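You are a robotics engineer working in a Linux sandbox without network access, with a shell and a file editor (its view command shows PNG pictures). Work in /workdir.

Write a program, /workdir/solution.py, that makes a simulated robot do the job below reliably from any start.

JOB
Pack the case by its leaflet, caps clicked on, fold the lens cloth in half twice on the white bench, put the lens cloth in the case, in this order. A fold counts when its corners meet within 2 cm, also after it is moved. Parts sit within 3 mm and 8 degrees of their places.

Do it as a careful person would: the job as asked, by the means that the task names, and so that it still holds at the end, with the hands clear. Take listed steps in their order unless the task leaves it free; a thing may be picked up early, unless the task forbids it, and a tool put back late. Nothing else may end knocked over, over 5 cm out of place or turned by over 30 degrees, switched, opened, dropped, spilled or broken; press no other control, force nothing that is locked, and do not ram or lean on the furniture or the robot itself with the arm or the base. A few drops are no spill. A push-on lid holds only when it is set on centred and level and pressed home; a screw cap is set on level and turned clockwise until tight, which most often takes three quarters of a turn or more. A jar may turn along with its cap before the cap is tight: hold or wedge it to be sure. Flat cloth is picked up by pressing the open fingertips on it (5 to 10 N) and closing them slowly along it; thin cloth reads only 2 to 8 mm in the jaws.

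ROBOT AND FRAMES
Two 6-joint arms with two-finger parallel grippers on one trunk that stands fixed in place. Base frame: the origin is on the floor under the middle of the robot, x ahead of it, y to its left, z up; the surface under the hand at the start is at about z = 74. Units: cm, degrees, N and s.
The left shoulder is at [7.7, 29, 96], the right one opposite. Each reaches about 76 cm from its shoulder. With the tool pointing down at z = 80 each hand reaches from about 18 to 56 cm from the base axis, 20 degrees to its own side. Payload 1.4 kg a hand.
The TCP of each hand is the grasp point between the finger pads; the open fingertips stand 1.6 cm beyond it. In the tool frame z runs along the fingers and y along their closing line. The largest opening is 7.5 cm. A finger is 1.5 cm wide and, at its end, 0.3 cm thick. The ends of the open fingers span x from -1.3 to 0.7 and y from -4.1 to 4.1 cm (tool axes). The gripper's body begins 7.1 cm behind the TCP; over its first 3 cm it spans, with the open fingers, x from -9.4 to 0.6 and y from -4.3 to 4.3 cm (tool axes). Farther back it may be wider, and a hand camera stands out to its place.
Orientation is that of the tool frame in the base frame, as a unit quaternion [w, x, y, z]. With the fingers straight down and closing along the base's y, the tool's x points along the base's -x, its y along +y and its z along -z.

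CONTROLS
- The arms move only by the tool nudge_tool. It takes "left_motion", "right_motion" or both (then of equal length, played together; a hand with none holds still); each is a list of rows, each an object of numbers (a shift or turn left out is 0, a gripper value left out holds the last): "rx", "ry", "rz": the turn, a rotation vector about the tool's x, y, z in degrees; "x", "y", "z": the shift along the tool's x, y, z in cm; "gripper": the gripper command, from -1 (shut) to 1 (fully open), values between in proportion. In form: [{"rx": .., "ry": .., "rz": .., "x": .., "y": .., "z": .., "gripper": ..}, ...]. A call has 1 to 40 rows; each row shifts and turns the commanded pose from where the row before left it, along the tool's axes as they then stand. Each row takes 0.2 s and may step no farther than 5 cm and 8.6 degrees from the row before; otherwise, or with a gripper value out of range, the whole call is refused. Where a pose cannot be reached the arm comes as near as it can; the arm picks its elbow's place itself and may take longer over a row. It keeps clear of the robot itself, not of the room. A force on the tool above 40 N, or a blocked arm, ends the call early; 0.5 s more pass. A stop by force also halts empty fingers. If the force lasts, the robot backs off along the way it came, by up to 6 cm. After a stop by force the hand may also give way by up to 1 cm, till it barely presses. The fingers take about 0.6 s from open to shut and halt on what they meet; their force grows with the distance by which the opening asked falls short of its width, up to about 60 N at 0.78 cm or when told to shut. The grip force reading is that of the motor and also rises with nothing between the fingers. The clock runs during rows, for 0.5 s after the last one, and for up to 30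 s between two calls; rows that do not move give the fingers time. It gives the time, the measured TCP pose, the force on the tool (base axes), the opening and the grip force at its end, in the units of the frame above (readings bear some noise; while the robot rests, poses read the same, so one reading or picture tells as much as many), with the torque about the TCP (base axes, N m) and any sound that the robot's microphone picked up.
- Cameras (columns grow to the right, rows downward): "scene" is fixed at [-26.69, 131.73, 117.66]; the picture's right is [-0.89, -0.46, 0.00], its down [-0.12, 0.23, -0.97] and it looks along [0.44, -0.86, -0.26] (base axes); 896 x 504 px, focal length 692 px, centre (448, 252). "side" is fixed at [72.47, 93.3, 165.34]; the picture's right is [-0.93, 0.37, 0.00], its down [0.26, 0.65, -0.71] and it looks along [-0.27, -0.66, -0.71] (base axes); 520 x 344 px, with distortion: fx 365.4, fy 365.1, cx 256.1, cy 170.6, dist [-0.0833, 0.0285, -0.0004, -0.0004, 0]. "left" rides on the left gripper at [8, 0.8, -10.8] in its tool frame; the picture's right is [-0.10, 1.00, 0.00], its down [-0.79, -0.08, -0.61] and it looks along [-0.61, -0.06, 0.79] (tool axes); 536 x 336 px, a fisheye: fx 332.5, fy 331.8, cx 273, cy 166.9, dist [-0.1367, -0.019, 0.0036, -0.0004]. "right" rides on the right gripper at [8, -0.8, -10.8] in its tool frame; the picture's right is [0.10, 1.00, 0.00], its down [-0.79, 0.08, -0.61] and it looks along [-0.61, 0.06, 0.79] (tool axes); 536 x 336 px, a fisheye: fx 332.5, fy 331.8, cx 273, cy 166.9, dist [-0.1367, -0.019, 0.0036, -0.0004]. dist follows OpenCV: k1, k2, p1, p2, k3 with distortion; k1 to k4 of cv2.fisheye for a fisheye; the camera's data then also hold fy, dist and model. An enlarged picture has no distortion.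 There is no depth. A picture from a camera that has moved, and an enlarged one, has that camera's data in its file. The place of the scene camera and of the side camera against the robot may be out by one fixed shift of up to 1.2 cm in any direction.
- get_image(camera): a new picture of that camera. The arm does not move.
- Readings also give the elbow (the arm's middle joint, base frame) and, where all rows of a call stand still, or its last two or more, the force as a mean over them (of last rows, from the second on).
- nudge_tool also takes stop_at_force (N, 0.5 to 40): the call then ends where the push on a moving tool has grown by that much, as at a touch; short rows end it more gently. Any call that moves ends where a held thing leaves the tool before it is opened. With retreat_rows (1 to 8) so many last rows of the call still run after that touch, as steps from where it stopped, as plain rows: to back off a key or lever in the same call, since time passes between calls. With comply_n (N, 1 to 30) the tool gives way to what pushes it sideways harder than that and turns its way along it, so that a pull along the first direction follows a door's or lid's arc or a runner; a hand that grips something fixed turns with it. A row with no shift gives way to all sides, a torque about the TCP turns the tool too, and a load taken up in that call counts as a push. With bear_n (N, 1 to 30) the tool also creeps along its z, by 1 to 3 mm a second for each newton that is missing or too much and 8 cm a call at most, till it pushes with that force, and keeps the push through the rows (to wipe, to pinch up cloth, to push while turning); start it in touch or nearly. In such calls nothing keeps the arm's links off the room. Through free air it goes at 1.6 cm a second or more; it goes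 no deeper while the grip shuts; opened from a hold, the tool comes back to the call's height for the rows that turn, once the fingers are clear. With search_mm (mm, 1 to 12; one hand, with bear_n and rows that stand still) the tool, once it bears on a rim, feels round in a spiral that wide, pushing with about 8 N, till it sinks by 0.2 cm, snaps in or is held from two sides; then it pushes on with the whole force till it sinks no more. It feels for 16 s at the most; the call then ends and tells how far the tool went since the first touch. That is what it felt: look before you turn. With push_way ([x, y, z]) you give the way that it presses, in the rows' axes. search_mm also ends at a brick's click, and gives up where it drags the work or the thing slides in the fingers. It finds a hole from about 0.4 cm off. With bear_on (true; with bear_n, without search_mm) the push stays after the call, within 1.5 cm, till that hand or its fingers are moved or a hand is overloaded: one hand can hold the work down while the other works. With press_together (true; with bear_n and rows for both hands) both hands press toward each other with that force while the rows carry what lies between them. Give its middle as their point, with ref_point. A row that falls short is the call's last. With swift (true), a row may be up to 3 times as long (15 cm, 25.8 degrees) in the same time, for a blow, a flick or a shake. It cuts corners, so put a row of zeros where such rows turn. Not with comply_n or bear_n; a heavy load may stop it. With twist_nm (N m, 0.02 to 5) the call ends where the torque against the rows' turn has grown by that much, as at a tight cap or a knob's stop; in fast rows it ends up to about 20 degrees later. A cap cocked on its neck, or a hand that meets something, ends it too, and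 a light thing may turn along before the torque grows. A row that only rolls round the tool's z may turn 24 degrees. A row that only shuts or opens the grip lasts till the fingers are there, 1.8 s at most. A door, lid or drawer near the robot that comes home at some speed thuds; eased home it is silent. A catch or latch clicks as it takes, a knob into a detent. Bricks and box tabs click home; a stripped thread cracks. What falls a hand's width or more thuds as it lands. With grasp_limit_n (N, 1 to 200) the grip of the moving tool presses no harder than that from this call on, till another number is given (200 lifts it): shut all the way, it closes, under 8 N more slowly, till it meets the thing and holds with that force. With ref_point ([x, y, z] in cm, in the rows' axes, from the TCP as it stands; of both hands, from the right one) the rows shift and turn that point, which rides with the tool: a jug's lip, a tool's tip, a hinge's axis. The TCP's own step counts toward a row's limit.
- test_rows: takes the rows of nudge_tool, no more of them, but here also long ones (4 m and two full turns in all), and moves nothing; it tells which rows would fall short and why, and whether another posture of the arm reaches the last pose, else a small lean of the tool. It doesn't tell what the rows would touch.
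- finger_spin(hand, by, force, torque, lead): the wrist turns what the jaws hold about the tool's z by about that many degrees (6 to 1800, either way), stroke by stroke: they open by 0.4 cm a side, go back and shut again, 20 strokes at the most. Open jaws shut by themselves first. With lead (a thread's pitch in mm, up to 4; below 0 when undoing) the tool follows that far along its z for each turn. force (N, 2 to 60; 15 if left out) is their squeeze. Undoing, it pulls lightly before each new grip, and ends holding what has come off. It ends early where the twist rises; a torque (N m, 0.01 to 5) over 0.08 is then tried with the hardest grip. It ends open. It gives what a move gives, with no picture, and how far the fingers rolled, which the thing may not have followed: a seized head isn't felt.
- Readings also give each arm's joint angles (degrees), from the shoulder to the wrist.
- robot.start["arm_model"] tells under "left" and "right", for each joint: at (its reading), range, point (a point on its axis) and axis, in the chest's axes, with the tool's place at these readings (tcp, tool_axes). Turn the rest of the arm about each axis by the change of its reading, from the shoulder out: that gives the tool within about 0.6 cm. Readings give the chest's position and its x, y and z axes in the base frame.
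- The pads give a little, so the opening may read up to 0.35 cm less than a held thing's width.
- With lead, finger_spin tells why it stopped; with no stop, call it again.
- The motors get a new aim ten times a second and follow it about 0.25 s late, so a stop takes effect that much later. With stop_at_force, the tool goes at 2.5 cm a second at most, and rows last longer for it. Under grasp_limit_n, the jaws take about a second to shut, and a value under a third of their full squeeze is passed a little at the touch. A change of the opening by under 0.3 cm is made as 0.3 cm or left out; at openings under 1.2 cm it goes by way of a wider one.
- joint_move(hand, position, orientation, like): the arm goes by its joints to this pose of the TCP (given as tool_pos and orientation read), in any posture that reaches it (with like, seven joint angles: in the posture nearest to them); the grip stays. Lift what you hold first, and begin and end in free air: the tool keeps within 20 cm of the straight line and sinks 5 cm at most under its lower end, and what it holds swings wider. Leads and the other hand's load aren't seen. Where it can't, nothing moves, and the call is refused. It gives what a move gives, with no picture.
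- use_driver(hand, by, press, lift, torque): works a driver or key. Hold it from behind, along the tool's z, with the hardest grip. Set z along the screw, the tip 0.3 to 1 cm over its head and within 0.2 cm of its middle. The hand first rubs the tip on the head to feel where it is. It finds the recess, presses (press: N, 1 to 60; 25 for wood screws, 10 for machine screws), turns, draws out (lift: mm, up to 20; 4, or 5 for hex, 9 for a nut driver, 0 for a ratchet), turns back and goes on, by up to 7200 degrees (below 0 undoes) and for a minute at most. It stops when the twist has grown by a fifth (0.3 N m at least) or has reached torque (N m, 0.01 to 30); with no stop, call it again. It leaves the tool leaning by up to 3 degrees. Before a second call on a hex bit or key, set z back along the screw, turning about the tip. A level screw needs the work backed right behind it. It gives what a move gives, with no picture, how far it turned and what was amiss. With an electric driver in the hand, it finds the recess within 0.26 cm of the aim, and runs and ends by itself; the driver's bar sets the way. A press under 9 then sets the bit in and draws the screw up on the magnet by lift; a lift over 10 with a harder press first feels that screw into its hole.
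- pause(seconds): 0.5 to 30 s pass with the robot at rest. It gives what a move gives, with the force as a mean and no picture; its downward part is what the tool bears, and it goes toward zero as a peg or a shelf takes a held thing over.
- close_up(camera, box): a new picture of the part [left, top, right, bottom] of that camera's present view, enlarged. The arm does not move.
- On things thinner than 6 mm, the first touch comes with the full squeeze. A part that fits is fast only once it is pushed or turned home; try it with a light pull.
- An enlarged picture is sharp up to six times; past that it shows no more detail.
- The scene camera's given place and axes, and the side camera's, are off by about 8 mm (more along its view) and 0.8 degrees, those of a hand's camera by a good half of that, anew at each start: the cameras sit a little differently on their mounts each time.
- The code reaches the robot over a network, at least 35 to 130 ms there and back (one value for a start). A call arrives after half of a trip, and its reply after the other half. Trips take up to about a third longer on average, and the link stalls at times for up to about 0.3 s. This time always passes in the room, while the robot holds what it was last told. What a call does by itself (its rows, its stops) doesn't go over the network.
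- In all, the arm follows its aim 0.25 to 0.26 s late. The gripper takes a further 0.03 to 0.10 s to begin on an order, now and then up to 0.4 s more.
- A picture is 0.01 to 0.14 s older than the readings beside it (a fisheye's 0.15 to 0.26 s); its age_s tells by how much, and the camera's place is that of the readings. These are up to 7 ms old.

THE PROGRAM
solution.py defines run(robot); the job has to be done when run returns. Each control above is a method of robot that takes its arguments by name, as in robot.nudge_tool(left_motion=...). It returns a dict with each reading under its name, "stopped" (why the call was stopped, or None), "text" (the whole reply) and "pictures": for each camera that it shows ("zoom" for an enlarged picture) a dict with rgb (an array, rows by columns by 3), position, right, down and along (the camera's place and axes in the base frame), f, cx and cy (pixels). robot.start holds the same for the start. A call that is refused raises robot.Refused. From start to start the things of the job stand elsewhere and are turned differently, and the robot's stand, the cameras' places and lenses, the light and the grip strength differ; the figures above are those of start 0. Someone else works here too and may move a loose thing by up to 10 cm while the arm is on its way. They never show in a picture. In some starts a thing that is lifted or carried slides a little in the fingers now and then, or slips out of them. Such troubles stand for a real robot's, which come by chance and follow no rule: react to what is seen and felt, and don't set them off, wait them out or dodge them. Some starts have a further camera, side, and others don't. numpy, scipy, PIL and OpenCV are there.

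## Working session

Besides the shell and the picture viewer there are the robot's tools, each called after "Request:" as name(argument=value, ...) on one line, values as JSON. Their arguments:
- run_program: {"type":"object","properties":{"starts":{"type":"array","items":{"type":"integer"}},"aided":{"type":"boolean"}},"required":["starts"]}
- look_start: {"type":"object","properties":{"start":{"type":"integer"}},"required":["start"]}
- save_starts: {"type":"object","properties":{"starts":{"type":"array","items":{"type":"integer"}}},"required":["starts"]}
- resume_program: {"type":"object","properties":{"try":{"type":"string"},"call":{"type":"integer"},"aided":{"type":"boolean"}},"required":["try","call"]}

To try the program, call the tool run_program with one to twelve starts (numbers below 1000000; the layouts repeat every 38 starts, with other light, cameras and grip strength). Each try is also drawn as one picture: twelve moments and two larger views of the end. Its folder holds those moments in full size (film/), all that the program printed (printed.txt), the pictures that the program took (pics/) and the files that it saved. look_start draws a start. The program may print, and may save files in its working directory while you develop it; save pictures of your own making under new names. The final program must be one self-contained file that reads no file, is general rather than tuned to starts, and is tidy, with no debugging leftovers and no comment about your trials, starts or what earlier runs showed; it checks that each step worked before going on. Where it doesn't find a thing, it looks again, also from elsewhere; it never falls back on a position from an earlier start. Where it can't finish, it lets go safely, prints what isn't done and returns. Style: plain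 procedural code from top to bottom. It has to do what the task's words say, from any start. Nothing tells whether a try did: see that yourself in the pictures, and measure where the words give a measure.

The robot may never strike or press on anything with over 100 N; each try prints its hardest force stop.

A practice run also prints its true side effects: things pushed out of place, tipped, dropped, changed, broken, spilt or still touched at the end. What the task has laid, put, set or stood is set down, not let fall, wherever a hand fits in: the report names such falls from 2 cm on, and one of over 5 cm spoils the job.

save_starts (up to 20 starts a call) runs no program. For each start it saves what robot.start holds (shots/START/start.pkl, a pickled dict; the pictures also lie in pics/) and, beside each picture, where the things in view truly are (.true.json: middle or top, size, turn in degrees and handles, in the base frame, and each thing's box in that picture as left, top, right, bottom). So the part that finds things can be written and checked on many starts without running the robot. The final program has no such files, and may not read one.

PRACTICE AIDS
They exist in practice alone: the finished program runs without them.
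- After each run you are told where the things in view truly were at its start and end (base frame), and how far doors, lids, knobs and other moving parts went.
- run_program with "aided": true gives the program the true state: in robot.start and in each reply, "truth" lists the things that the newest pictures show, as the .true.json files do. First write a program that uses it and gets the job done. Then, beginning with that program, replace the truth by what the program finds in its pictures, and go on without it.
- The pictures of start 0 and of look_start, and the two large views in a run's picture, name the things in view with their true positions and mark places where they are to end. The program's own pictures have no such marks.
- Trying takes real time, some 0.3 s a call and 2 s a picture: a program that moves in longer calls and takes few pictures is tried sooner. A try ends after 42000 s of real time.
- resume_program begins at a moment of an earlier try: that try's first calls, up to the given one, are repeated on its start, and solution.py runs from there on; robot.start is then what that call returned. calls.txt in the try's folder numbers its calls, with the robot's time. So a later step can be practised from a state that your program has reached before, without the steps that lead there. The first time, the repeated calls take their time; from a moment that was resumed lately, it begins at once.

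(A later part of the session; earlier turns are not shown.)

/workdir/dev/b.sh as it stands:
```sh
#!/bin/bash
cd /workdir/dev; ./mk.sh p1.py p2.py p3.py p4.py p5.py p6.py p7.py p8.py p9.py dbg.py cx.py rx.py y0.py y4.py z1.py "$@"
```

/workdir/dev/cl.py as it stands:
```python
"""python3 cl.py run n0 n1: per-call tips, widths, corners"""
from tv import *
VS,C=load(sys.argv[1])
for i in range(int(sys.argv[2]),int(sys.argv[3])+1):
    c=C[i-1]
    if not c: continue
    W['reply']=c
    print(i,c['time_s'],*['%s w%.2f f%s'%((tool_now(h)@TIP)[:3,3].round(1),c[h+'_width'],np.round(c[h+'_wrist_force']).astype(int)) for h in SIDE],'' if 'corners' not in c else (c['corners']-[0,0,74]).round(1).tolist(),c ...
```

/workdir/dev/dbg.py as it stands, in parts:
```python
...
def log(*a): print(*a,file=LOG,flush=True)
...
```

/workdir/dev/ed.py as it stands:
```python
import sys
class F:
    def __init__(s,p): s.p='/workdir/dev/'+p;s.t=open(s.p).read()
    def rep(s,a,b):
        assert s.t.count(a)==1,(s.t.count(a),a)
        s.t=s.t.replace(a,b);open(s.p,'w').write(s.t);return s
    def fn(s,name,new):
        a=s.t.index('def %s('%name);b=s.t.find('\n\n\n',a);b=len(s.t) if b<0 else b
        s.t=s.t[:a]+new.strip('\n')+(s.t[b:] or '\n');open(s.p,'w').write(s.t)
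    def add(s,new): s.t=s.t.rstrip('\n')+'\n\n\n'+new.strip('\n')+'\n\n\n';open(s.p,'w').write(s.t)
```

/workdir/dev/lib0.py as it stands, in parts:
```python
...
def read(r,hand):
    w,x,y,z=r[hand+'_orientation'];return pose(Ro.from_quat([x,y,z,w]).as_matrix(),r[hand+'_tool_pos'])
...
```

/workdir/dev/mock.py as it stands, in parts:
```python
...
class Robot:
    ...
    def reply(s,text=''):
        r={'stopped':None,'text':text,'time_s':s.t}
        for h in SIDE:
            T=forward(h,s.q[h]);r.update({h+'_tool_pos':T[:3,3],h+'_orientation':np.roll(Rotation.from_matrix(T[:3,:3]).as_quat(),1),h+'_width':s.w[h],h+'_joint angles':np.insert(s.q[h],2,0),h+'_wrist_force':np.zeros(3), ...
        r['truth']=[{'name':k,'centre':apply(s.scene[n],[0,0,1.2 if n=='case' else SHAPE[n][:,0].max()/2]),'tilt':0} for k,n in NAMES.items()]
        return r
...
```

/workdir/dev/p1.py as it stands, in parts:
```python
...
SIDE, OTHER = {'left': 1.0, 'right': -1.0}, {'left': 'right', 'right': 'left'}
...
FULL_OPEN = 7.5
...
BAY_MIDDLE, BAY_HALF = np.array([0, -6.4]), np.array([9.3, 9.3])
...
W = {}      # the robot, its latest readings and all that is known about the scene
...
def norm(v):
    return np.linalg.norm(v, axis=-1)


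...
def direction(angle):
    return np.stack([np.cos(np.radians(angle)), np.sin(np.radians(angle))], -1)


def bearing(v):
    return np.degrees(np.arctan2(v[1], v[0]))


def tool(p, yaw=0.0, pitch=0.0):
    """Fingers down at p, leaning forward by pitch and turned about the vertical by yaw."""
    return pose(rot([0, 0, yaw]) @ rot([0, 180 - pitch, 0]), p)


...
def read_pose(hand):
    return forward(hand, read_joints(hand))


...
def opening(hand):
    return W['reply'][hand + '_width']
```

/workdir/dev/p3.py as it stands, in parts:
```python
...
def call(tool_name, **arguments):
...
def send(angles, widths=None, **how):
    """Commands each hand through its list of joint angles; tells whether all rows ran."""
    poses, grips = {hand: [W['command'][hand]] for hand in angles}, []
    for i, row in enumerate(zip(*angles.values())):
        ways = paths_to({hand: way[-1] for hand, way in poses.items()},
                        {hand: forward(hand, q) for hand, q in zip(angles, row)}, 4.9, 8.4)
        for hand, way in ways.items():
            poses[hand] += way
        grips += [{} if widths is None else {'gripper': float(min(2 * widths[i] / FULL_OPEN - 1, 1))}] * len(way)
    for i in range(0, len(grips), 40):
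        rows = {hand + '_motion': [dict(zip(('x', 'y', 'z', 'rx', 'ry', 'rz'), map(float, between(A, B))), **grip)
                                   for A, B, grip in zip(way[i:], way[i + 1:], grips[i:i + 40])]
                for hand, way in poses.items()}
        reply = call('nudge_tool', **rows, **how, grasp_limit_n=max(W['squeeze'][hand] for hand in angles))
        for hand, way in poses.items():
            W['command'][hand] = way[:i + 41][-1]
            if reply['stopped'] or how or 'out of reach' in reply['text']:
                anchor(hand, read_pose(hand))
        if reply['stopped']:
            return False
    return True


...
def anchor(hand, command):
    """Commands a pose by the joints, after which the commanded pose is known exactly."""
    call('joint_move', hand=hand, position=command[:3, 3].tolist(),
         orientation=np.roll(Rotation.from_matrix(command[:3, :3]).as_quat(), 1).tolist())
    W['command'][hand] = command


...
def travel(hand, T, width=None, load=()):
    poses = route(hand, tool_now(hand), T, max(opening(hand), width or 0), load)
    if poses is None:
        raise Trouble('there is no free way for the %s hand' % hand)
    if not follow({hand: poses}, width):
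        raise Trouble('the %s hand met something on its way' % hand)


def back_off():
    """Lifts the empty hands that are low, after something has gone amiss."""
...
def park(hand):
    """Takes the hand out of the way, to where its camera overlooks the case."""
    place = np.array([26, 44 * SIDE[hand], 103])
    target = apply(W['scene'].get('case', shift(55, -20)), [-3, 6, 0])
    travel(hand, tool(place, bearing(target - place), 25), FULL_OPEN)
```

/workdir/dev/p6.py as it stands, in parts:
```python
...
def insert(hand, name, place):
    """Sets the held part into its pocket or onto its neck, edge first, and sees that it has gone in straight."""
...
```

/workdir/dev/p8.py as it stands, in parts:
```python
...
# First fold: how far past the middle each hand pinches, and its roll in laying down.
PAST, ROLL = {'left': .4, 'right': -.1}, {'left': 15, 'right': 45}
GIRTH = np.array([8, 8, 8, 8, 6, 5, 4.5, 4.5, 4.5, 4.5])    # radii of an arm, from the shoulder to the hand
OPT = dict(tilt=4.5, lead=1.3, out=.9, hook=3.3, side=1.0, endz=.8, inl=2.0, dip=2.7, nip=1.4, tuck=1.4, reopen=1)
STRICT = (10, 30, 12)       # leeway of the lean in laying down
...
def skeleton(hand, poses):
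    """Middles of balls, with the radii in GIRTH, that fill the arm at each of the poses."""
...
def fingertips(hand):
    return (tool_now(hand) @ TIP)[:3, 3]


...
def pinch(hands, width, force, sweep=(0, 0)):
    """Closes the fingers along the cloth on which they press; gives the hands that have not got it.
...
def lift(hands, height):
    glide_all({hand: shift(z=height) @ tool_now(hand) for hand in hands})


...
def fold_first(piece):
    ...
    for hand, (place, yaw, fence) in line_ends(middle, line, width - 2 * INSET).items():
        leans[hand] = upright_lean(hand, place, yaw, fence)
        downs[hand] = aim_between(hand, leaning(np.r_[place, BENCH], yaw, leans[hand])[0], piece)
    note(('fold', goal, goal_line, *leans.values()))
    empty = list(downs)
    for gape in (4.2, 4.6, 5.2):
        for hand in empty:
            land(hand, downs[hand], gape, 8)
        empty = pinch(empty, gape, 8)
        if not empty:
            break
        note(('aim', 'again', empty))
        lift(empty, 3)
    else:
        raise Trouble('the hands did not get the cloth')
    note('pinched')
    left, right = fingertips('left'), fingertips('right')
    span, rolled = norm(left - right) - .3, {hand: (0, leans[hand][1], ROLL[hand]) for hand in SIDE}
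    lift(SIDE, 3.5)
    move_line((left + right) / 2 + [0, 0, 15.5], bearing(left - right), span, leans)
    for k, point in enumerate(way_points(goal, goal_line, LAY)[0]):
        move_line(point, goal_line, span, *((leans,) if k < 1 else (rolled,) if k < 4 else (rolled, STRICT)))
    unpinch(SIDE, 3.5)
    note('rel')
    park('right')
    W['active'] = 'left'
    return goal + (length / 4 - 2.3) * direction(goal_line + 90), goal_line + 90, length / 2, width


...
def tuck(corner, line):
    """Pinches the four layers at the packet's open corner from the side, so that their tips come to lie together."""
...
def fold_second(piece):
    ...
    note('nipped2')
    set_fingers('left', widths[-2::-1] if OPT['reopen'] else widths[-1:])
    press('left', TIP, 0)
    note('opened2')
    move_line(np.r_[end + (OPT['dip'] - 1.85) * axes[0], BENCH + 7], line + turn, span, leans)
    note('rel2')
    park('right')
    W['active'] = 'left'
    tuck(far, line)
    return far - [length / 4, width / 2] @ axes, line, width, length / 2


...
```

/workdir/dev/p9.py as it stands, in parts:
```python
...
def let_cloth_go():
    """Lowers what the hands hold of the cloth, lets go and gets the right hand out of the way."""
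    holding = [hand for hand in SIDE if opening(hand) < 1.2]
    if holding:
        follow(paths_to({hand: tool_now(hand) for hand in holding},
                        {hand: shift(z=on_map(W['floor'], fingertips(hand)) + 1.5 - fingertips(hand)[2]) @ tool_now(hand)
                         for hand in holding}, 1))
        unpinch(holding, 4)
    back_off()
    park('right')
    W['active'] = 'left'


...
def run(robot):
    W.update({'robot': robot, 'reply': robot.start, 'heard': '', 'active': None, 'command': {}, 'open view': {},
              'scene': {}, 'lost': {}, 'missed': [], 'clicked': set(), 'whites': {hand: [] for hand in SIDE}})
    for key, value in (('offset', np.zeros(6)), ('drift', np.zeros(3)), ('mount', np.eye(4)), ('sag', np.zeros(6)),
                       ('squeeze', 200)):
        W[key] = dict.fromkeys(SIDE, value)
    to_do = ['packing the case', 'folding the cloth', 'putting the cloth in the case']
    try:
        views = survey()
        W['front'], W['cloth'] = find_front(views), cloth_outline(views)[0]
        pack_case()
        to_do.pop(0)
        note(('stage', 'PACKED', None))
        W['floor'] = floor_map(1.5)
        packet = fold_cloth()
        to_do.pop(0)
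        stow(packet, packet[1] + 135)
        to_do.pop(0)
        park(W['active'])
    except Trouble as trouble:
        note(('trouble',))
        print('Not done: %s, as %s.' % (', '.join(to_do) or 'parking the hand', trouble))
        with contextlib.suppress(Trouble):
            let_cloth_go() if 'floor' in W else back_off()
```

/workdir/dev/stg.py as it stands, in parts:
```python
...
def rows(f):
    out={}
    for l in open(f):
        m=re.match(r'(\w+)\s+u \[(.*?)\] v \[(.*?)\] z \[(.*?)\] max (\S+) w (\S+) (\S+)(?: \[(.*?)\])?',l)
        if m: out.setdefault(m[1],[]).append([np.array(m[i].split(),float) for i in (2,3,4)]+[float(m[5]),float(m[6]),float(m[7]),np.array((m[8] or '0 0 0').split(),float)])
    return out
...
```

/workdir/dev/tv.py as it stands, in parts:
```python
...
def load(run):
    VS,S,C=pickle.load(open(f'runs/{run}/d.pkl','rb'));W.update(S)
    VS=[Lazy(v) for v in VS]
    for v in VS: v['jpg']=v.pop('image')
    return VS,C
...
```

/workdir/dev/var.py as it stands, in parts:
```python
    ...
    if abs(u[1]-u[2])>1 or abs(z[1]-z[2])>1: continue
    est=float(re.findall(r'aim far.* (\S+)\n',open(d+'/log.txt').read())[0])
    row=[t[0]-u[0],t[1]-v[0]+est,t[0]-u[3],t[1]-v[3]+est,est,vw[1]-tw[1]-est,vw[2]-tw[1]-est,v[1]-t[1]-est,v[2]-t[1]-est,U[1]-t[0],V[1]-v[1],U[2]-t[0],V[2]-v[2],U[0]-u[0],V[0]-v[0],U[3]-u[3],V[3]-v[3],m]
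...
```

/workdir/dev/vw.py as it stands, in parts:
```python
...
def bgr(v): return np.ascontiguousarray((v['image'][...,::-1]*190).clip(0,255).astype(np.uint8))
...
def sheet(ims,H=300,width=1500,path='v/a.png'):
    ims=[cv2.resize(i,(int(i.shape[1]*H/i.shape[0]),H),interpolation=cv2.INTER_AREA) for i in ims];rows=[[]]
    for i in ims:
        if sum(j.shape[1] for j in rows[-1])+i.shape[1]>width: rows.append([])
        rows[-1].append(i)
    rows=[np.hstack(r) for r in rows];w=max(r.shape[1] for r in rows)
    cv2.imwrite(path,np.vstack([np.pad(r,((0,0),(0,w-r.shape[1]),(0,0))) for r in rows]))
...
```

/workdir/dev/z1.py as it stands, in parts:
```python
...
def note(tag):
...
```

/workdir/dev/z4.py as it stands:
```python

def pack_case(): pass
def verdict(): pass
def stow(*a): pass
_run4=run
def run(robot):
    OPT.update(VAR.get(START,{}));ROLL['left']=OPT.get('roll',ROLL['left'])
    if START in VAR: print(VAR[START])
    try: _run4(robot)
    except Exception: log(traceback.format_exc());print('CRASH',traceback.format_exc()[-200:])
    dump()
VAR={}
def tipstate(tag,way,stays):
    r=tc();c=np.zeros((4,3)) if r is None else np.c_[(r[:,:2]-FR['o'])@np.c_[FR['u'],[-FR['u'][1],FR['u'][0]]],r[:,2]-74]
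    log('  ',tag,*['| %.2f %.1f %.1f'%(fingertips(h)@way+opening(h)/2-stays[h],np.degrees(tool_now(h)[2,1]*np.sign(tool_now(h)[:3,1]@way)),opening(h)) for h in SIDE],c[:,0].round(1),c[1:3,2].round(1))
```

```bash
cd /workdir/dev; sed -n '/STAGE FLAT/,/STAGE STRIP/p' ../runs/086_start1037/log.txt | ./sq 130; python3 cl.py 086_start1037 58 84 | ./sq 200; grep -l "held thing left" ../runs/0[5-9]*/log.txt | wc -l; grep -h -A0 "held thing left" ../runs/0[5-9]*/log.txt | cut -c1-60 | tr '\n' ';' | ./sq 1500; sed -n '/^def press/,/^def /p' p6.py
```

```text
STAGE FLAT call 40 96.4 130 (array([51.49, 21.37]), 77.41230773925781, 28.091943740844727, 28.47332763671875)
cost lay down the folded cloth 1.9
cost look at the cloth .7
aim right [62.65 4.9] [34.67 11.14] -.2737856506510066
cost look at the cloth .5
aim left [67.82 31.92] [40.51 37.96] .4999659318271871
fold [46.09 9.25] 10 [. 35. .] [. 15. .]
 ! 55 stopped in row 9 (right hand): the held thing left the tool; the commanded pose is now the measured one stopped in row 9 (ri
 TROUBLE <run_path>.Trouble: the hands did not get the cloth
cost reach the cloth with both hands -.6
STAGE FLAT call 78 188.6 233 (array([51.94, 21.74]), 78.94358825683594, 28.8754825592041, 26.658784866333008)
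cost lay down the folded cloth 2.0
cost look at the cloth .7
aim right [62.69 5.78] [35.31 11.31] -.057537357939990576
cost look at the cloth .5
aim left [65.52 33.4] [42.25 38.06] 1.6269765810774808
fold [46.01 9.7] 10 [. 35. .] [. 15. .]
STAGE STRIP call 110 270.6 373 (array([46.38, 15.]), 90.0, 14.0, 29.25)
58 138.7 [53.8 33.7 73.7] w1.31 f[2 0 9] [48.5 9.1 74.4] w1.30 f[-1 -1 0] [[40.8, 37.4, .1], [35.1, 9.8, .1], [61.9, 4.8, .1], [65.6, 32.7, .1]] 
59 140.1 [53.8 33.7 73.7] w1.31 f[1 0 9] [48.2 8.8 74.] w1.30 f[-1 0 9] [[40.8, 37.4, .1], [35.0, 9.9, .1], [61.9, 4.8, .1], [65.6, 32.7, .1]] 
60 141.6 [53.8 33.7 73.7] w0.16 f[3 0 10] [48.2 8.8 74.] w0.00 f[-1 1 10] [[41.3, 37.5, .1], [35.0, 10.0, .1], [62.0, 5.0, .1], [65.2, 33.0, .1]] 
61 143.0 [53.9 33.7 73.8] w0.16 f[2 -1 1] [48.2 8.8 74.] w0.00 f[0 0 11] [[41.3, 37.5, .1], [35.0, 10.0, .1], [62.0, 5.0, .1], [65.2, 33.0, .1]] 
62 144.4 [53.9 33.7 73.8] w0.16 f[1 1 2] [48.3 9.1 74.3] w0.00 f[2 2 0] [[41.3, 37.5, .1], [35.0, 10.0, .1], [62.0, 5.0, .1], [65.2, 33.0, .1]] 
63 145.4 [53.6 33.7 74.9] w0.16 f[0 0 -3] [48.2 9. 75.3] w0.00 f[0 0 -1] [[41.2, 37.5, .1], [35.0, 10.0, .1], [62.2, 5.2, .1], [64.7, 33.2, .1]] 
64 148.2 [53.6 33.6 74.9] w3.98 f[0 -1 0] [48.2 9. 75.2] w4.01 f[-4 -2 0] [[41.2, 37.5, .1], [35.0, 10.0, .1], [62.2, 5.2, .1], [64.8, 33.2, .1]] 
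65 150.0 [53.4 33.7 80.6] w3.98 f[-1 0 -2] [48.1 8.7 80.8] w4.01 f[0 -1 -2] [[41.2, 37.5, .1], [35.0, 10.0, .1], [62.2, 5.2, .1], [64.8, 33.2, .1]] 
66 151.0 [53.4 33.6 80.6] w3.98 f[0 0 -2] [48.1 8.7 80.8] w4.01 f[0 1 -3] [[41.2, 37.5, .1], [35.0, 10.0, .1], [62.2, 5.2, .1], [64.8, 33.2, .1]] 
67 153.1 [53.1 33.6 86.1] w3.98 f[-3 -1 -2] [48.1 8.7 80.8] w4.01 f[0 0 -2] [[41.2, 37.5, .1], [35.0, 10.0, .1], [62.2, 5.2, .1], [64.8, 33.2, .1]] 
68 154.0 [53.1 33.6 86.1] w3.98 f[-1 1 -3] [48.1 8.7 80.8] w4.01 f[1 0 -3] [[41.2, 37.5, .1], [35.0, 10.0, .1], [62.2, 5.2, .1], [64.8, 33.2, .1]] 
69 156.0 [53.1 33.6 86.1] w3.98 f[0 0 -2] [48.1 8.6 86.3] w4.01 f[-2 -2 -1] [[41.2, 37.5, .1], [35.0, 10.0, .1], [62.2, 5.2, .1], [64.8, 33.2, .1]] 
70 162.6 [53.1 33.6 86.1] w3.98 f[-1 1 -3] [26.6 -44.5 101.] w7.51 f[0 3 -3] [[41.2, 37.5, .1], [35.0, 10.0, .1], [62.2, 5.2, .1], [64.8, 33.2, .1]] 
71 169.8 [41.4 22.1 90.3] w7.49 f[3 -1 0] [26.6 -44.5 101.] w7.51 f[-1 3 -1] [[41.2, 37.5, .1], [35.0, 10.0, .1], [62.2, 5.2, .1], [64.8, 33.2, .1]] 
73 178.1 [42.2 17.5 90.9] w7.49 f[8 -1 1] [26.6 -44.5 101.] w7.51 f[0 2 -2] [[41.2, 37.5, .1], [35.0, 10.0, .1], [62.2, 5.2, .1], [64.8, 33.2, .1]] 
75 184.1 [48. 36.3 90.3] w7.49 f[-13 0 -4] [26.6 -44.5 101.] w7.51 f[-1 2 -3] [[41.2, 37.5, .1], [35.0, 10.0, .1], [62.2, 5.2, .1], [64.8, 33.2, .1]] 
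77 188.6 [40.8 39.7 90.4] w7.49 f[0 -1 -2] [26.6 -44.5 101.] w7.51 f[0 3 -3] [[41.2, 37.5, .1], [35.0, 10.0, .1], [62.2, 5.2, .1], [64.8, 33.2, .1]] 
79 199.9 [29.6 47.2 101.7] w7.49 f[3 2 4] [26.6 -44.5 101.] w7.51 f[0 3 -2] [[41.2, 37.5, .1], [35.0, 10.0, .1], [62.2, 5.2, .1], [64.8, 33.2, .1]] 
80 206.8 [29.6 47.2 101.7] w7.49 f[4 2 2] [49.2 6.4 80.1] w4.00 f[-6 -4 0] [[41.2, 37.5, .1], [35.0, 10.0, .1], [62.2, 5.2, .1], [64.8, 33.2, .1]] 
82 207.9 [29.6 47.2 101.7] w7.49 f[4 2 2] [49.6 8.6 78.2] w4.00 f[-2 -1 3] [[41.2, 37.5, .1], [35.0, 10.0, .1], [62.2, 5.2, .1], [64.8, 33.2, .1]] 
83 215.8 [54.2 34.7 80.5] w3.98 f[3 1 0] [49.6 8.6 78.2] w4.00 f[0 -1 2] [[41.2, 37.5, .1], [35.0, 10.0, .1], [62.2, 5.2, .1], [64.8, 33.2, .1]] 
13
 ! 50 stopped in row 6 (right hand): the held thing left t;--; ! 28 stopped in row 6 (right hand): the held thing left t;--; ! 116 stopped in row 2 (right hand): the held thing left ;--; ! 1035 stopped in row 5 (right hand): the held thing left;--; ! 1678 stopped in row 3 (right hand): the held thing left;--; ! 232 stopped in row 5 (right hand): the held thing left ;--; ! 110 stopped in row 9 (right hand): the held thing left ;--; ! 568 stopped in row 11 (right hand): the held thing left;--; ! 535 stopped in row 12 (right hand): the held thing left;--; ! 231 stopped in row 1 (left hand): the held thing left t;--; ! 123 stopped in row 2 (right hand): the held thing left ;--; ! 178 stopped in row 3 (right hand): the held thing left ;--; ! 55 stopped in row 9 (right hand): the held thing left t;--; ! 56 stopped in row 9 (left hand): the held thing left th; ! 64 stopped in row 2 (left hand): the held thing left th;
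def press(hand, grip, force):
    """Pushes the frame grip straight down with the force."""
    start, end = joints_for(hand, W['command'][hand]), read_joints(hand) + leads(hand, grip, np.array([0, 0, -force]))
    return send({hand: [start + (end - start) * k for k in (.34, .67, 1, 1)]})


def rub(hand, T, force, sideways):
```

```bash
cd /workdir/dev; cat > sh.py <<'E'
import sys,glob,numpy as np
from stg import rows
S=[]
for r in sys.argv[1:]:
  for d in sorted(glob.glob('/workdir/runs/%s_*'%r)):
    try: R=rows(d+'/log.txt');u,v,z,*_=R['laid2'][0];U,V,Z,m,*_=R['rel2'][0]
    except Exception: continue
    if abs(u[1]-u[2])>1 or abs(z[1]-z[2])>1 or m>3: continue
    S.append(np.c_[U,V,Z])
S=np.array(S);D=S-S[:,3:];np.set_printoptions(precision=2,suppress=True,linewidth=200)
print(len(S),'mean',D.mean(0)[:3].tolist().__repr__()[:0],D.mean(0)[:3].ravel(),'\n sd',D.std(0)[:3].ravel())
def mx(S): return np.linalg.norm(S[:,:,None]-S[:,None],axis=-1).max((1,2))
rng=np.random.default_rng(0);G=np.zeros((20000,4,3));G[:,:3]=rng.multivariate_normal(D[:,:3].reshape(-1,9).mean(0),np.cov(D[:,:3].reshape(-1,9).T)*1.2,20000).reshape(-1,3,3)
best=[]
for g in (0,-.4,-.8,-1.2):
  for du in np.arange(-.6,.7,.2):
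    for dv in np.arange(-.8,1.01,.2):
      o=np.array([[0,g,0],[du,dv,0],[du,dv,0],[0,0,0]]);best.append(((mx(G+o)<2).mean(),g,du,dv))
best.sort(reverse=True);print('now',(mx(G)<2).mean(),mx(S));print(np.array(best[:4]));_,g,du,dv=best[0];print(mx(S+np.array([[0,g,0],[du,dv,0],[du,dv,0],[0,0,0]])))
E
python3 sh.py 091; python3 sh.py 083 084 085 086 087 088 089 090 091
```

```text
9 mean  [ 0.59  0.86  0.08  0.44 -0.26  0.97 -0.27 -0.03  0.93] 
 sd [0.27 0.36 0.04 0.51 0.65 0.11 0.55 0.69 0.19]
now 0.6959 [1.43 1.22 1.5  1.7  1.29 2.44 1.51 2.44 1.94]
[[ 0.84 -0.8   0.2   0.2 ]
 [ 0.84 -0.8   0.2  -0.  ]
 [ 0.83 -1.2   0.2  -0.  ]
 [ 0.83 -1.2   0.2   0.2 ]]
[1.61 0.91 1.65 1.62 1.26 1.64 1.61 2.15 1.37]
14 mean  [ 0.5   0.83  0.06  0.6   0.09  0.96 -0.16  0.31  0.93] 
 sd [0.41 0.57 0.05 0.56 0.94 0.1  0.59 0.94 0.19]
now 0.6154 [1.67 2.96 1.04 2.06 1.73 1.43 1.22 1.5  1.7  1.29 2.44 1.51 2.44 1.94]
[[ 0.69 -0.8   0.   -0.2 ]
 [ 0.68 -0.8   0.   -0.4 ]
 [ 0.68 -0.8   0.   -0.  ]
 [ 0.67 -0.8   0.2  -0.2 ]]
[1.97 2.77 1.   2.   1.72 1.41 1.03 1.5  1.81 1.13 2.01 1.37 2.31 1.64]
```

```bash
cd /workdir/dev; cat > va2.py <<'E'
from tv import *
import glob,re
sys.path.insert(0,'dev');from stg import rows
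T=[]
print('         land shut  laid_u laid_v | pulled c3 c0 | lifted c2-tip laid c2-tip | c1-c0 c2-c3 c2-c0 | v c1-c0')
for r in sys.argv[1:]:
  for d in sorted(glob.glob('runs/%s_*'%r)):
    try: VS,C=load(d[5:]);L=open(d+'/log.txt').read();R=rows(d+'/log.txt');u,v,z,_,_,_,t=R['laid2'][0];U,V,Z,m,*_=R['rel2'][0]
    except Exception: continue
    if abs(u[1]-u[2])>1 or abs(z[1]-z[2])>1: continue
    line=float(re.findall(r'STAGE STRIP.*\]\), ([\d.]+)',L)[0]);ax=direction(line+np.array([-90,0]))
    def arr(s): return np.array(s.split(),float)
    near=arr(re.findall(r'aim left \[.*?\] \[(.*?)\]\n',L)[-1]);far=arr(re.findall(r'\[(.*?)\]',re.findall(r'aim far.*',L)[-1])[-1])
    def tip(tag): W['reply']=[c for c in C[:int(re.findall(r'\n%s.* (\d+)\n'%tag,L)[-1])] if c][-1];return fingertips('left')[:2]
    row=[(tip('landed2')-near)@ax[0],(tip('shut2')-near)@ax[0],*(ax@(tip('laid2')-far)+[0,(near-tip('shut2'))@ax[1]]),*(R['shut2'][-1][0]-R['landed2'][-1][0])[[3,0]],u[2]-t[0],z[2]-t[2],U[1]-U[0],U[2]-U[3],U[2]-U[0],V[1]-V[0],u[2]-u[0],U[2]-u[2],U[1]-u[1],U[0]-u[0]]
    T.append(row);print(d[5:].replace('_start',':'),' '.join('%5.1f'%x for x in row))
T=np.array(T);print('mean    ',' '.join('%5.2f'%x for x in T.mean(0)));print('sd      ',' '.join('%5.2f'%x for x in T.std(0)))
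for k in (8,9,10,11): print('corr    ',' '.join('%5.2f'%x for x in np.corrcoef(T.T)[k]))
E
python3 va2.py 091
```

```text
         land shut  laid_u laid_v | pulled c3 c0 | lifted c2-tip laid c2-tip | c1-c0 c2-c3 c2-c0 | v c1-c0
091:1075  14.3   3.0  -3.5  -1.1  12.9  12.2   0.0   0.2   0.0   0.2  -0.8  -0.5  -3.8   3.3   4.2   0.3
091:1094  13.2   2.8  -3.5  -0.9  13.3  13.1   0.4   0.4   0.0  -0.4  -0.7  -1.0  -3.6   2.7   3.5  -0.2
091:1106  14.9   3.3  -3.2  -1.1  12.6  12.1   0.8   0.4   0.5   0.5  -0.1  -1.0  -3.6   3.4   4.0  -0.1
091:1107  14.1   3.2  -3.2  -0.8  13.1  12.9   0.4   0.4   0.1   0.5  -0.1  -1.5  -3.4   3.3   3.6   0.0
091:1113  13.8   3.0  -3.4  -0.9  12.9  12.5  -1.0   0.4  -0.2  -0.1  -0.8  -0.9  -3.8   3.0   3.7   0.0
091:1132  13.6   3.0  -3.0  -1.1  12.7  12.5   0.1   0.5  -1.1  -1.0  -1.4  -1.9  -3.4   2.3   2.7   0.3
091:1144  13.5   3.0  -3.5  -1.0  13.4  13.6   1.0   0.3   0.1  -0.5  -0.6  -0.7  -3.6   3.1   3.8   0.1
091:1145  14.2   3.2  -3.4  -0.9  12.7  12.2   0.0   0.6  -0.2  -1.0  -1.9  -1.3  -3.9   2.1   3.7   0.1
091:1151  14.2   3.0  -3.4  -1.1  13.4  12.8  -0.5   0.3  -0.5  -0.6  -1.3  -1.2  -4.1   2.7   3.5  -0.1
mean     13.98  3.05 -3.36 -0.98 13.00 12.66  0.13  0.39 -0.14 -0.27 -0.86 -1.11 -3.69  2.88  3.63  0.04
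sd        0.47  0.15  0.15  0.09  0.29  0.46  0.58  0.11  0.42  0.55  0.56  0.40  0.22  0.43  0.39  0.16
corr      0.40  0.39 -0.37  0.16  0.05  0.04  0.47 -0.30  1.00  0.73  0.70  0.63  0.04  0.71  0.84 -0.45
corr      0.51  0.34  0.03  0.01 -0.08 -0.16  0.20 -0.48  0.73  1.00  0.88  0.38  0.25  0.92  0.61 -0.24
corr      0.18  0.16  0.07  0.08  0.14  0.23  0.45 -0.46  0.70  0.88  1.00  0.31  0.50  0.90  0.41 -0.35
corr      0.11 -0.24 -0.76 -0.13  0.27  0.10  0.07 -0.69  0.63  0.38  0.31  1.00 -0.38  0.56  0.85 -0.09
```

```bash
cd /workdir/dev; grep -n "anchor(" p[1-9].py; cat > gp.py <<'E'
from tv import *
import glob
for d in sorted(glob.glob('runs/%s_*'%sys.argv[1])):
    VS,C=load(d[5:]);out=[]
    for i,c in enumerate(C):
        if not c: continue
        W['reply']=c;a,b=[skeleton(h,read_pose(h)[None])[0] for h in SIDE];g=norm(a[:,None]-b)-GIRTH[:,None]-GIRTH
        if g.min()<4.5 or 'other arm' in c['text']: out.append('%d:%.1f%s%s'%(i+1,g.min(),np.array(np.unravel_index(g.argmin(),g.shape)),'!' if 'other arm' in c['text'] else ''))
    print(d[5:],*out)
E
python3 gp.py 091; python3 cl.py 091_start1069 77 87 | cut -c1-110; cat y4.py | head -60
```

```text
p3.py:46:                anchor(hand, read_pose(hand))
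p3.py:69:def anchor(hand, command):
p4.py:282:        anchor(hand, tool([28, 20 * SIDE[hand], 101]))
091_start1069 80:1.8[2 8]! 81:1.8[2 8] 82:1.8[2 8]! 83:1.8[2 8] 84:2.7[2 8] 85:2.7[2 8] 86:2.6[2 8]!
091_start1075
091_start1087
091_start1094
091_start1106
091_start1107 82:2.9[2 9]! 83:3.0[2 9]
091_start1113
091_start1125
091_start1132
091_start1144
091_start1145
091_start1151 63:4.4[1 8]
77 183.1 [58.2 11.2 75.1] w0.16 f[-9  5  0] [33.6 15.4 75.1] w0.18 f[ 2  4 -3] [[62.6, 22.3, 0.2], [34.9, 27.5
78 184.9 [58.3 11.3 75.1] w3.47 f[-5  2  0] [33.7 15.8 75.6] w3.47 f[-2 -2  2] [[62.6, 22.4, 0.2], [34.9, 27.5
79 186.9 [58.2 11.4 80.5] w3.47 f[ 0  0 -2] [33.6 15.6 81.4] w3.47 f[ 0  1 -2] [[62.6, 22.4, 0.2], [34.9, 27.5
80 189.9 [58.2 11.4 80.5] w3.47 f[-1  1 -3] [35.1 15.6 82.5] w7.49 f[-4 -8  0] [[62.6, 22.4, 0.2], [34.9, 27.5
81 190.9 [58.2 11.4 80.5] w3.98 f[ 1  0 -2] [35.1 15.5 82.5] w7.49 f[-3 -4  1] [[62.6, 22.4, 0.2], [34.9, 27.5
82 191.9 [58.2 11.4 80.5] w3.98 f[ 0  0 -2] [35.1 15.5 82.5] w7.49 f[-3 -5  1] [[62.6, 22.4, 0.2], [34.9, 27.5
83 192.9 [58.2 11.4 80.5] w3.98 f[ 0  0 -2] [35.1 15.5 82.5] w7.49 f[-2 -4  0] [[62.6, 22.4, 0.2], [34.9, 27.5
84 195.4 [58.7 11.2 82.9] w3.98 f[-13   7  -1] [35.1 15.5 82.5] w7.49 f[-2 -4  1] [[62.6, 22.4, 0.2], [34.9, 2
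85 196.4 [58.7 11.2 82.8] w3.98 f[-6  3  0] [35.1 15.5 82.5] w7.49 f[-3 -4  0] [[62.6, 22.4, 0.2], [34.9, 27.5
86 197.2 [58.7 11.2 82.8] w3.98 f[-6  3 -1] [35.3 15.6 82.4] w7.49 f[-2 -4  0] [[62.6, 22.4, 0.2], [34.9, 27.5
NAMES={'polish tin':'tin','eye loupe':'loupe','lens brush':'brush','dust blower':'blower','swab tube':'swab tube','lens cleaner':'cleaner','cleaner cap':'cleaner cap','swab cap':'swab cap','polish cap':'tin cap','blue case':'case','lens cloth':'cloth'}
TRUE={};HELD={}
_call2=call
def call(tool_name,**a):
    r=_call2(tool_name,**a);now={NAMES[t['name']]:(np.array(t['centre']),t.get('tilt',0)) for t in r.get('truth',[]) if t['name'] in NAMES}
    CALLS[-1].update(true=now,sag=dict(W['sag']))
    for n,(c,tilt) in now.items():
        if n in TRUE and not(n==HELD.get('n') and min(W['squeeze'].values())<200) and (n!='cloth' and (norm(c-TRUE[n][0])>.45 or abs(tilt-TRUE[n][1])>5) or n=='cloth' and norm(c-TRUE[n][0])>1 and 'floor' not in W): log('  MOVED',len(CALLS),n,TRUE[n][0],c,tilt,who(4),who(5))
    TRUE.update(now);return r
_send=send
def send(*a,**k):
    ok=_send(*a,**k);CALLS[-1]['command']=dict(W['command']);CALLS[-1]['by']=who(2)+' '+who(3);return ok
_fit=fit;SH={}
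def fit(views,name,guess,*a):
    r=_fit(views,name,guess,*a)
    if who()=='see_part':
        SH[name]=SH.get(name,[])+[round(r[1],2)]
        if who(3)=='pick': log(f'  fit v{views[0].get("id")} {r[1]:.2f} {r[2]}',between(guess,r[0])[:3])
    return r
_plan_move=plan_move
def plan_move(name):
    r=_plan_move(name);HELD['n']=name;log(len(CALLS),W['reply']['time_s'],'PLAN',name,r[0],'pitch',heading(r[1])[1].round(),'z',r[1][2,3].round(1),heading(r[2]@r[1]).round(),heading(r[3]@r[1]).round(),'' if r[3][2,3]>74 else r[3][:2,3]);return r
def err(name,T):
    return (apply(T,[0,0,height_of(name)/2])-W['scene']['case'][:3,3]-(TRUE[name][0]-TRUE['case'][0]+[0,0,1.2])) if name in TRUE and 'case' in TRUE else np.zeros(3)
def tiltof(T): return round(np.degrees(np.arccos(min(T[2,2],1))))
_note0=note
def note(tag):
    k=tag[0]
    if k=='held':
        _,name,seen,goal,n=tag;log(f'  held c{len(CALLS)} v{len(VIEWS)-1} n{n}',*SH.pop(name,[])[:4],between(goal,seen)[:3],between(goal,seen)[3:5].round(),'err',err(name,seen),'tilt',TRUE.get(name,[0,0])[1],'grip',between(inv(HELD['g']),inv(W['grip']))[[0,2,4]].round(1))
    elif k=='up': HELD['g']=W['grip'];SH.clear()
    elif k=='down': pass
    elif k in('tap','rub'):
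        _,hand,name,goal=tag;m=-(goal[:3,:3].T@miss_of(hand,goal,W['grip'])[:3]);log('   ',k,len(CALLS),m,*([round(TRUE[name][0][2]-SEAT[name],1),TRUE[name][1]] if name in TRUE else []))
    elif k=='search':
        if tag[2]>.3: log('  search',tag[1],round(tag[2],2),round(tag[3],2),tag[4],tag[5][:3,2:].T.ravel().round(1))
    elif k=='in': log('  IN',tag[2][2].round(2))
    elif k=='clicked': log(' ',*tag)
    elif k=='review':
        if tag[2]<.7: log('  review',tag[1],round(tag[2],2),tag[3])
    elif k=='seat': log(f'  seat v{len(VIEWS)-1}',tag[1],*SH.pop(tag[1],[])[-14:],*((between(goal_of(tag[1]),tag[2])[:5],'err',err(tag[1],tag[2]),TRUE.get(tag[1],[0,0])[1]) if tag[2] is not None else ['LOST']))
    elif k=='trouble': log('  TROUBLE',traceback.format_exc().split('\n')[-2])
    else: _note0(tag)
SEAT={'tin':76.1,'loupe':76.3,'brush':78.3,'blower':79.1,'swab tube':77.9,'cleaner':78.6,'tin cap':77.5,'swab cap':81.2,'cleaner cap':82.0}
def verdict():
    T={}
    for cam in ('scene','left','right'): T.update({NAMES[t['name']]:t for t in W['robot'].get_image(camera=cam).get('truth',[]) if t['name'] in NAMES})
    if 'case' not in T: return
    C=pose(rot([0,0,T['case']['yaw']+90]),T['case']['centre']);bad=[]
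    for n in ORDER:
        c,tilt=(np.array(T[n]['centre']),T[n]['tilt']) if n in T else TRUE[n];d=apply(inv(C),c)[:2]-POCKET[CAP[n][0] if n in CAP else n][:2]
        if norm(d)>.35 or abs(c[2]-SEAT[n])>.15 or tilt>5: bad.append((n,d.round(1).tolist(),round(float(c[2]-SEAT[n]),1),tilt))
    print('PACK',bad or 'OK');log('PACK',bad or 'OK')Traceback (most recent call last):
  File "/workdir/dev/cl.py", line 5, in <module>
    c=C[i-1]
      ~^^^^^
IndexError: list index out of range
```

```bash
cd /workdir; ls runs/091_start1069/film; cd dev; python3 -c "
from vw import *
import glob
f=sorted(glob.glob('/workdir/runs/091_start1069/film/*.png'))[-2:]
sheet([cv2.imread(i) for i in f],420)"
```

```text
00_0s.png
01_11s.png
02_31s.png
03_47s.png
04_60s.png
05_85s.png
06_112s.png
07_120s.png
08_140s.png
09_157s.png
10_187s.png
11_197s.png
```

View /workdir/v/a.png

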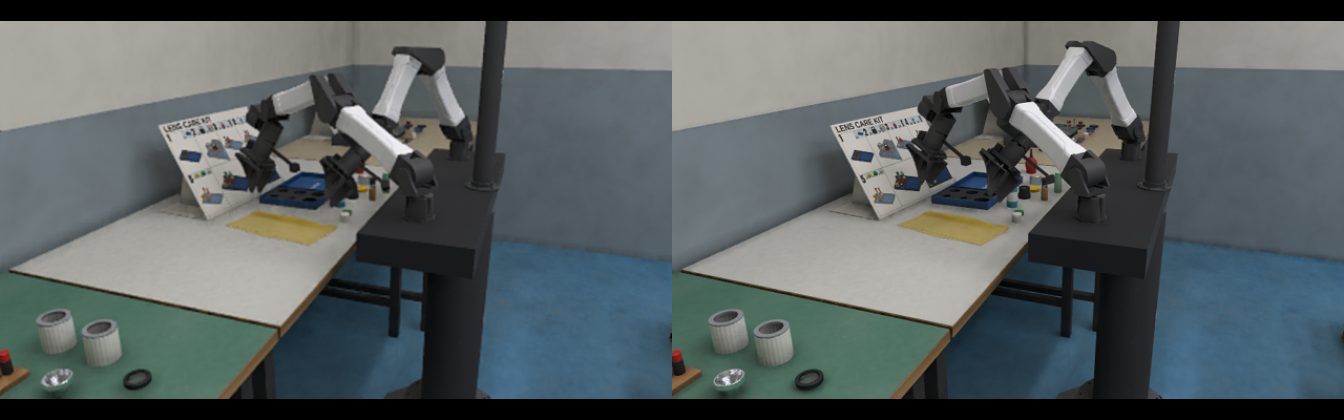

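```bash
cd /workdir/dev; cp p8.py p8_v10.py; python3 - <<'E'
from ed import *
F('p3.py').rep("if reply['stopped'] or how or 'out of reach' in reply['text']:","if reply['stopped'] or how or 'out of reach' in reply['text'] or hand in W['adrift']:")
F('p3.py').fn('anchor','''def anchor(hand, command):
    """Commands a pose by the joints, after which the commanded pose is known exactly; if refused, it is adrift."""
    W['command'][hand] = command
    W['adrift'].add(hand)
    with contextlib.suppress(Trouble):
        call('joint_move', hand=hand, position=command[:3, 3].tolist(),
             orientation=np.roll(Rotation.from_matrix(command[:3, :3]).as_quat(), 1).tolist())
        W['adrift'].remove(hand)
''')
F('p9.py').rep("'clicked': set(), ","'clicked': set(), 'adrift': set(),\n              ")
F('p9.py').rep("""    back_off()
    park('right')
    W['active'] = 'left'
""","""    back_off()
    park_both()
""")
F('p9.py').rep("lets go and gets the right hand out of the way","lets go and gets the hands out of the way")
F('p3.py').rep("""    travel(hand, tool(place, bearing(target - place), 25), FULL_OPEN)
""","""    travel(hand, tool(place, bearing(target - place), 25), FULL_OPEN)


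def park_both():
    park('left')
    park('right')
    W['active'] = None
""")
F('p8.py').rep("""    note('rel')
    park('right')
    W['active'] = 'left'
""","""    note('rel')
    park_both()
""")
F('p8.py').rep("    tuck(far, line)\n","")
F('p8.py').fn('tuck','')
F('p8.py').rep("{'left': .4, 'right': -.1}","{'left': .05, 'right': -.1}")
F('p8.py').rep("hook=3.3, side=1.0","hook=3.1, side=.3")
F('p8.py').rep("""        empty = pinch(empty, gape, 8)
        if not empty:
            break
        note(('aim', 'again', empty))
        lift(empty, 3)
""","""        pinch(empty, gape, 8)
        lift(empty, 1.5)
        empty = [hand for hand in SIDE if opening(hand) < .08]
        if not empty:
            break
        note(('aim', 'again', empty))
        lift(empty, 2)
""")
F('p8.py').rep("    lift(SIDE, 3.5)\n","    lift(SIDE, 2)\n")
E
sed -n '/^def use/,/^def /p' p4.py; grep -n -B3 -A3 "^def fold_second" p8.py; for d in ../runs/083*; do sed -n '/STAGE PACKET/,$p' $d/log.txt | grep -E "^(drag |left|aim|nipped)" | ./sq 150; done
```

```text
def use(hand):
    """Gets the other hand out of the way."""
    if W['active'] not in (None, hand):
        park(W['active'])
    W['active'] = hand


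def survey():
367-
368-
369-
370:def fold_second(piece):
371-    """Lays the strip's near end on its far end and strokes it flat."""
372-    middle, line, width, length = piece
373-    axes = direction(line + np.array([-90, 0]))
drag right [42.82 13.61] 219.5596694946289 [39.56 35.] 34 72
nipped u [1.3 .8 . .4] v [-.8 -.5 . .4] z [.2 1.1 1.2 .1] max 1.9 w 7.44 .22 [-11.4 -12.2 -.1] 731
left u [1.3 .8 . .4] v [-.7 -.5 . .5] z [.2 1.1 1.2 .2] max 1.8 w 7.44 4.59 [-11.6 -12.4 7.] 740
aim bay [-20.23 -7.98] (303.2317123413086, 14.476980209350586, 14.073171615600586)
drag right [40.47 -36.8] 258.2317123413086 [-101.77 15.] 40 40
nipped u [1.3 .7 . .4] v [-.8 -.4 . .6] z [.2 1.1 1.2 .1] max 1.8 w 7.44 .22 [-11.4 -12.1 -.3] 753
left u [.8 .2 . .3] v [-.6 -.4 . 1.1] z [.7 1.5 1.8 .7] max 1.8 w 7.44 4.31 [-9.9 -10.2 6.8] 763
aim bay [2.23 .1] (436.75948333740234, 14.945839881896973, 14.287351608276367)
drag right [37.7 8.51] 237.26477336883545 [57.26 25.] 26 74
nipped u [.4 1.4 . .6] v [-1.1 -.5 . -2.8] z [.1 1. .8 .1] max 3.0 w 7.46 .26 [-10.7 -12.4 .2] 573
left u [.6 1.5 . .7] v [-1.1 -.5 . -2.9] z [.1 1. .9 .1] max 3.1 w 7.46 4.6 [-10.7 -12.5 7.2] 581
aim bay [-20.91 12.02] (316.04162216186523, 14.128266334533691, 14.391779899597168)
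drag right [37.05 -31.12] 271.04162216186523 [-88.96 15.] 50 50
nipped u [.6 1.5 . .5] v [-1.1 -.5 . -2.9] z [.1 1. .9 .1] max 3.1 w 7.46 .21 [-10.7 -12.5 -.2] 596
left u [.8 1.7 . .8] v [-.6 -.7 . -2.2] z [.6 1.7 1.6 .6] max 2.6 w 7.46 4.6 [-10.5 -12.2 6.9] 608
aim bay [.86 .76] (445.76361083984375, 14.985352516174316, 14.560590744018555)
drag right [35.58 19.45] 225.0 [45. 35.] 36 70
nipped u [-.2 .8 . -.5] v [-.6 -.5 . -.9] z [.1 .4 1.3 .1] max 1.6 w 7.5 .2 [-11.6 -12.2 .1] 611
left u [-.2 .8 . -.6] v [-.7 -.5 . -1.1] z [.1 .4 1.2 .1] max 1.6 w 7.5 4.55 [-12.1 -12.7 7.4] 620
aim bay [-20.23 -15.66] (306.3843536376953, 14.563016891479492, 14.361753463745117)
drag right [36.81 -39.14] 261.3843536376953 [-98.62 15.] 36 36
nipped u [-.1 .7 . -.6] v [-.9 -.5 . -1.1] z [.1 .4 1.2 .] max 1.7 w 7.5 .2 [-11.4 -12.1 -.4] 632
left u [-.4 .5 . -.8] v [-.6 -.3 . -.7] z [.6 .8 1.8 .6] max 1.6 w 7.5 4.58 [-11.1 -11.3 7.2] 641
aim bay [2.23 .36] (457.12501668930054, 14.50820255279541, 14.9423246383667)
drag right [38.01 13.08] 221.633544921875 [41.63 25.] 29 65
nipped u [.7 .7 . .2] v [-.6 -.6 . -.9] z [.2 1.3 1.1 .1] max 1.4 w 7.5 .2 [-10.8 -11.7 .] 886
left u [.7 .7 . .3] v [-.4 -.6 . -.8] z [.2 1.3 1.2 .1] max 1.4 w 7.5 4.56 [-10.9 -11.8 7.5] 894
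aim bay [-19.96 -12.86] (307.6476249694824, 14.39116382598877, 13.8538818359375)
drag right [41.67 -35.98] 262.6476249694824 [-97.35 15.] 38 38
nipped u [.9 .8 . .4] v [-.5 -.5 . -.8] z [.2 1.1 1.1 .1] max 1.4 w 7.5 .34 [-10.6 -11.6 -.3] 909
left u [.5 .5 . -.1] v [. -.5 . -.1] z [.7 1.5 1.4 .6] max 1.2 w 7.5 4.59 [-10.3 -10.6 6.9] 919
aim bay [2.19 .82] (452.4895529747009, 13.584519386291504, 13.877721786499023)
drag right [37.1 11.54] 219.4724578857422 [39.47 25.] 33 75
nipped u [. 1.5 . -.3] v [-.1 -.8 . -1.2] z [.1 1.3 1.8 .1] max 2.3 w 7.43 .29 [-9.7 -10.5 .6] 549
left u [-.1 1.6 . -.3] v [-.1 -.8 . -1.5] z [.1 1.2 1.6 .1] max 2.3 w 7.43 4.58 [-9.8 -10.7 6.6] 558
aim bay [-20.74 -.52] (315.0, 13.818912506103516, 14.70279598236084)
drag right [32.31 -37.9] 270.0 [-90. 15.] 44 44
nipped u [. 1.7 . -.4] v [. -.8 . -1.4] z [.1 1.2 1.7 .1] max 2.4 w 7.43 .24 [-10.4 -11.3 -.1] 572
left u [.2 1.7 . -.1] v [.5 -.9 . -.9] z [.6 1.8 2. .6] max 2.4 w 7.43 4.58 [-11.4 -12.1 7.] 583
aim bay [.19 1.16] (447.27368927001953, 13.864676475524902, 14.150066375732422)
drag left [36.13 14.65] 250.70995330810547 [-109.29 15.] 32 78
nipped u [-3.7 1.1 . -2.5] v [.5 -.5 . -2.5] z [.1 1.6 1.5 .1] max 5.1 w .21 7.49 [-12.6 -11.9 -.2] 544
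left u [-3.5 .9 . -2.4] v [.6 -.5 . -2.6] z [.1 1.4 1.5 .1] max 4.7 w 4.62 7.49 [-12.4 -11.8 7.] 553
aim bay [-19.3 6.28] (316.21887588500977, 14.616628646850586, 15.834983825683594)
drag right [28.81 -27.65] 271.21887588500977 [-88.78 15.] 47 47
nipped u [-3.5 1.1 . -2.4] v [.6 -.5 . -2.5] z [.1 1.5 1.5 .1] max 4.9 w 7.49 .21 [-12.3 -11.7 -.2] 568
left u [-2.8 1.1 . -1.8] v [.8 -.5 . -2.1] z [.6 2. 1.9 .6] max 4.4 w 7.49 4.62 [-12.3 -11.9 7.7] 579
aim bay [-.27 1.4] (445.9143829345703, 14.03439712524414, 15.762138366699219)
drag left [33.5 5.94] 243.4349479675293 [-116.57 15.] 25 75
nipped u [-.1 .5 . -.9] v [.7 . . .1] z [.1 1.1 .9 .] max 1.8 w .2 7.5 [-12.2 -11.9 -.2] 515
left u [-.1 .6 . -1.] v [.6 .1 . .] z [.1 1.1 .9 .1] max 1.9 w 4.33 7.5 [-11.3 -10.9 5.8] 523
aim bay [-20.54 15.96] (312.089168548584, 13.492227554321289, 13.881232261657715)
drag right [26.45 -27.29] 267.089168548584 [-92.91 15.] 52 52
nipped u [. .6 . -.8] v [.6 -.1 . .] z [.1 1.1 1. .1] max 1.8 w 7.5 .22 [-11.5 -11.3 -.1] 539
left u [.1 .8 . -1.] v [.9 -.1 . .5] z [.6 1.6 1.5 .6] max 2.1 w 7.5 4.56 [-10.8 -10.4 7.4] 551
aim bay [1.3 .46] (447.39744567871094, 14.109915733337402, 14.064506530761719)
```

```bash
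cd /workdir/dev; python3 - <<'E'
import re
s=open('p8.py').read();s=re.sub(r'\n{4,}','\n\n\n',s);open('p8.py','w').write(s)
E
cat > bay.py <<'E'
from tv import *
import glob
for d in sorted(glob.glob('runs/%s_*'%sys.argv[1])):
    VS,C=load(d[5:]);T={}
    for c in C:
        if c: T.update(c.get('true',{}));T.update({'c':c['corners']} if 'corners' in c else {})
    o=T['case'][0][:2]+BAY_MIDDLE;print(d[5:],T['cloth'][0][:2]-o,(T['c']-[*o,74]).round(1).tolist())
E
python3 bay.py 083; grep -n "BAY_\|^CASE_\|^DIVIDER\|^FOAM" p[12].py | head; ./b.sh z4.py; timeout 550 python3 mock.py 23 | tail -3; cd /workdir; python3 -c "
import sys;sys.path.insert(0,'dev')
from vw import *
import glob
ims=[]
for d in sorted(glob.glob('runs/083*')):
    VS,C=load(d[5:]);ims.append(bgr([v for v in VS if v['dist'] is not None and v['hand']][-1]))
sheet(ims,230)"
```

```text
083_start500 [1.3 0.8] [[-6.6, -3.9, 0.7], [-6.1, -4.2, 1.5], [-5.9, -4.6, 1.8], [-6.3, -5.7, 0.7]]
083_start501 [0.3 0.5] [[-6.9, -5.3, 0.6], [-7.8, -5.2, 1.7], [-6.2, -6.0, 1.6], [-6.8, -3.7, 0.6]]
083_start502 [1.6 0.7] [[-3.7, -6.6, 0.6], [-4.5, -7.0, 0.8], [-4.0, -7.2, 1.8], [-3.3, -6.4, 0.6]]
083_start503 [-11.4  48.3] [[-27.6, 61.1, 0.1], [-24.3, 33.1, 0.1], [3.9, 36.0, 0.1], [0.6, 63.9, 0.1]]
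083_start504 [1.  0.7] [[-5.2, -6.5, 0.7], [-5.3, -6.0, 1.5], [-4.7, -6.4, 1.4], [-4.6, -6.3, 0.6]]
083_start505 [0. 1.] [[-6.7, -5.7, 0.6], [-8.1, -4.2, 1.8], [-6.5, -5.2, 2.0], [-6.3, -4.3, 0.6]]
083_start513 [0.5 1.6] [[-4.5, -5.6, 0.6], [-8.3, -4.0, 2.0], [-7.2, -4.6, 1.9], [-5.2, -2.7, 0.6]]
083_start520 [1.  0.1] [[-5.8, -6.8, 0.6], [-6.5, -5.8, 1.6], [-5.7, -5.9, 1.5], [-4.7, -6.4, 0.6]]
p1.py:47:CASE_HALF, CASE_RIM, DIVIDER, FOAM_TOP, CASE_FLOOR = np.array([9.7, 16.1]), 2.22, 2.42, 1.76, .42
p1.py:48:FOAM_MIDDLE, FOAM_HALF = np.array([0, 9.49]), np.array([9.34, 6.24])
p1.py:49:BAY_MIDDLE, BAY_HALF = np.array([0, -6.4]), np.array([9.3, 9.3])
MOCK 23 done 78 calls 212 s sim 50 s real
```

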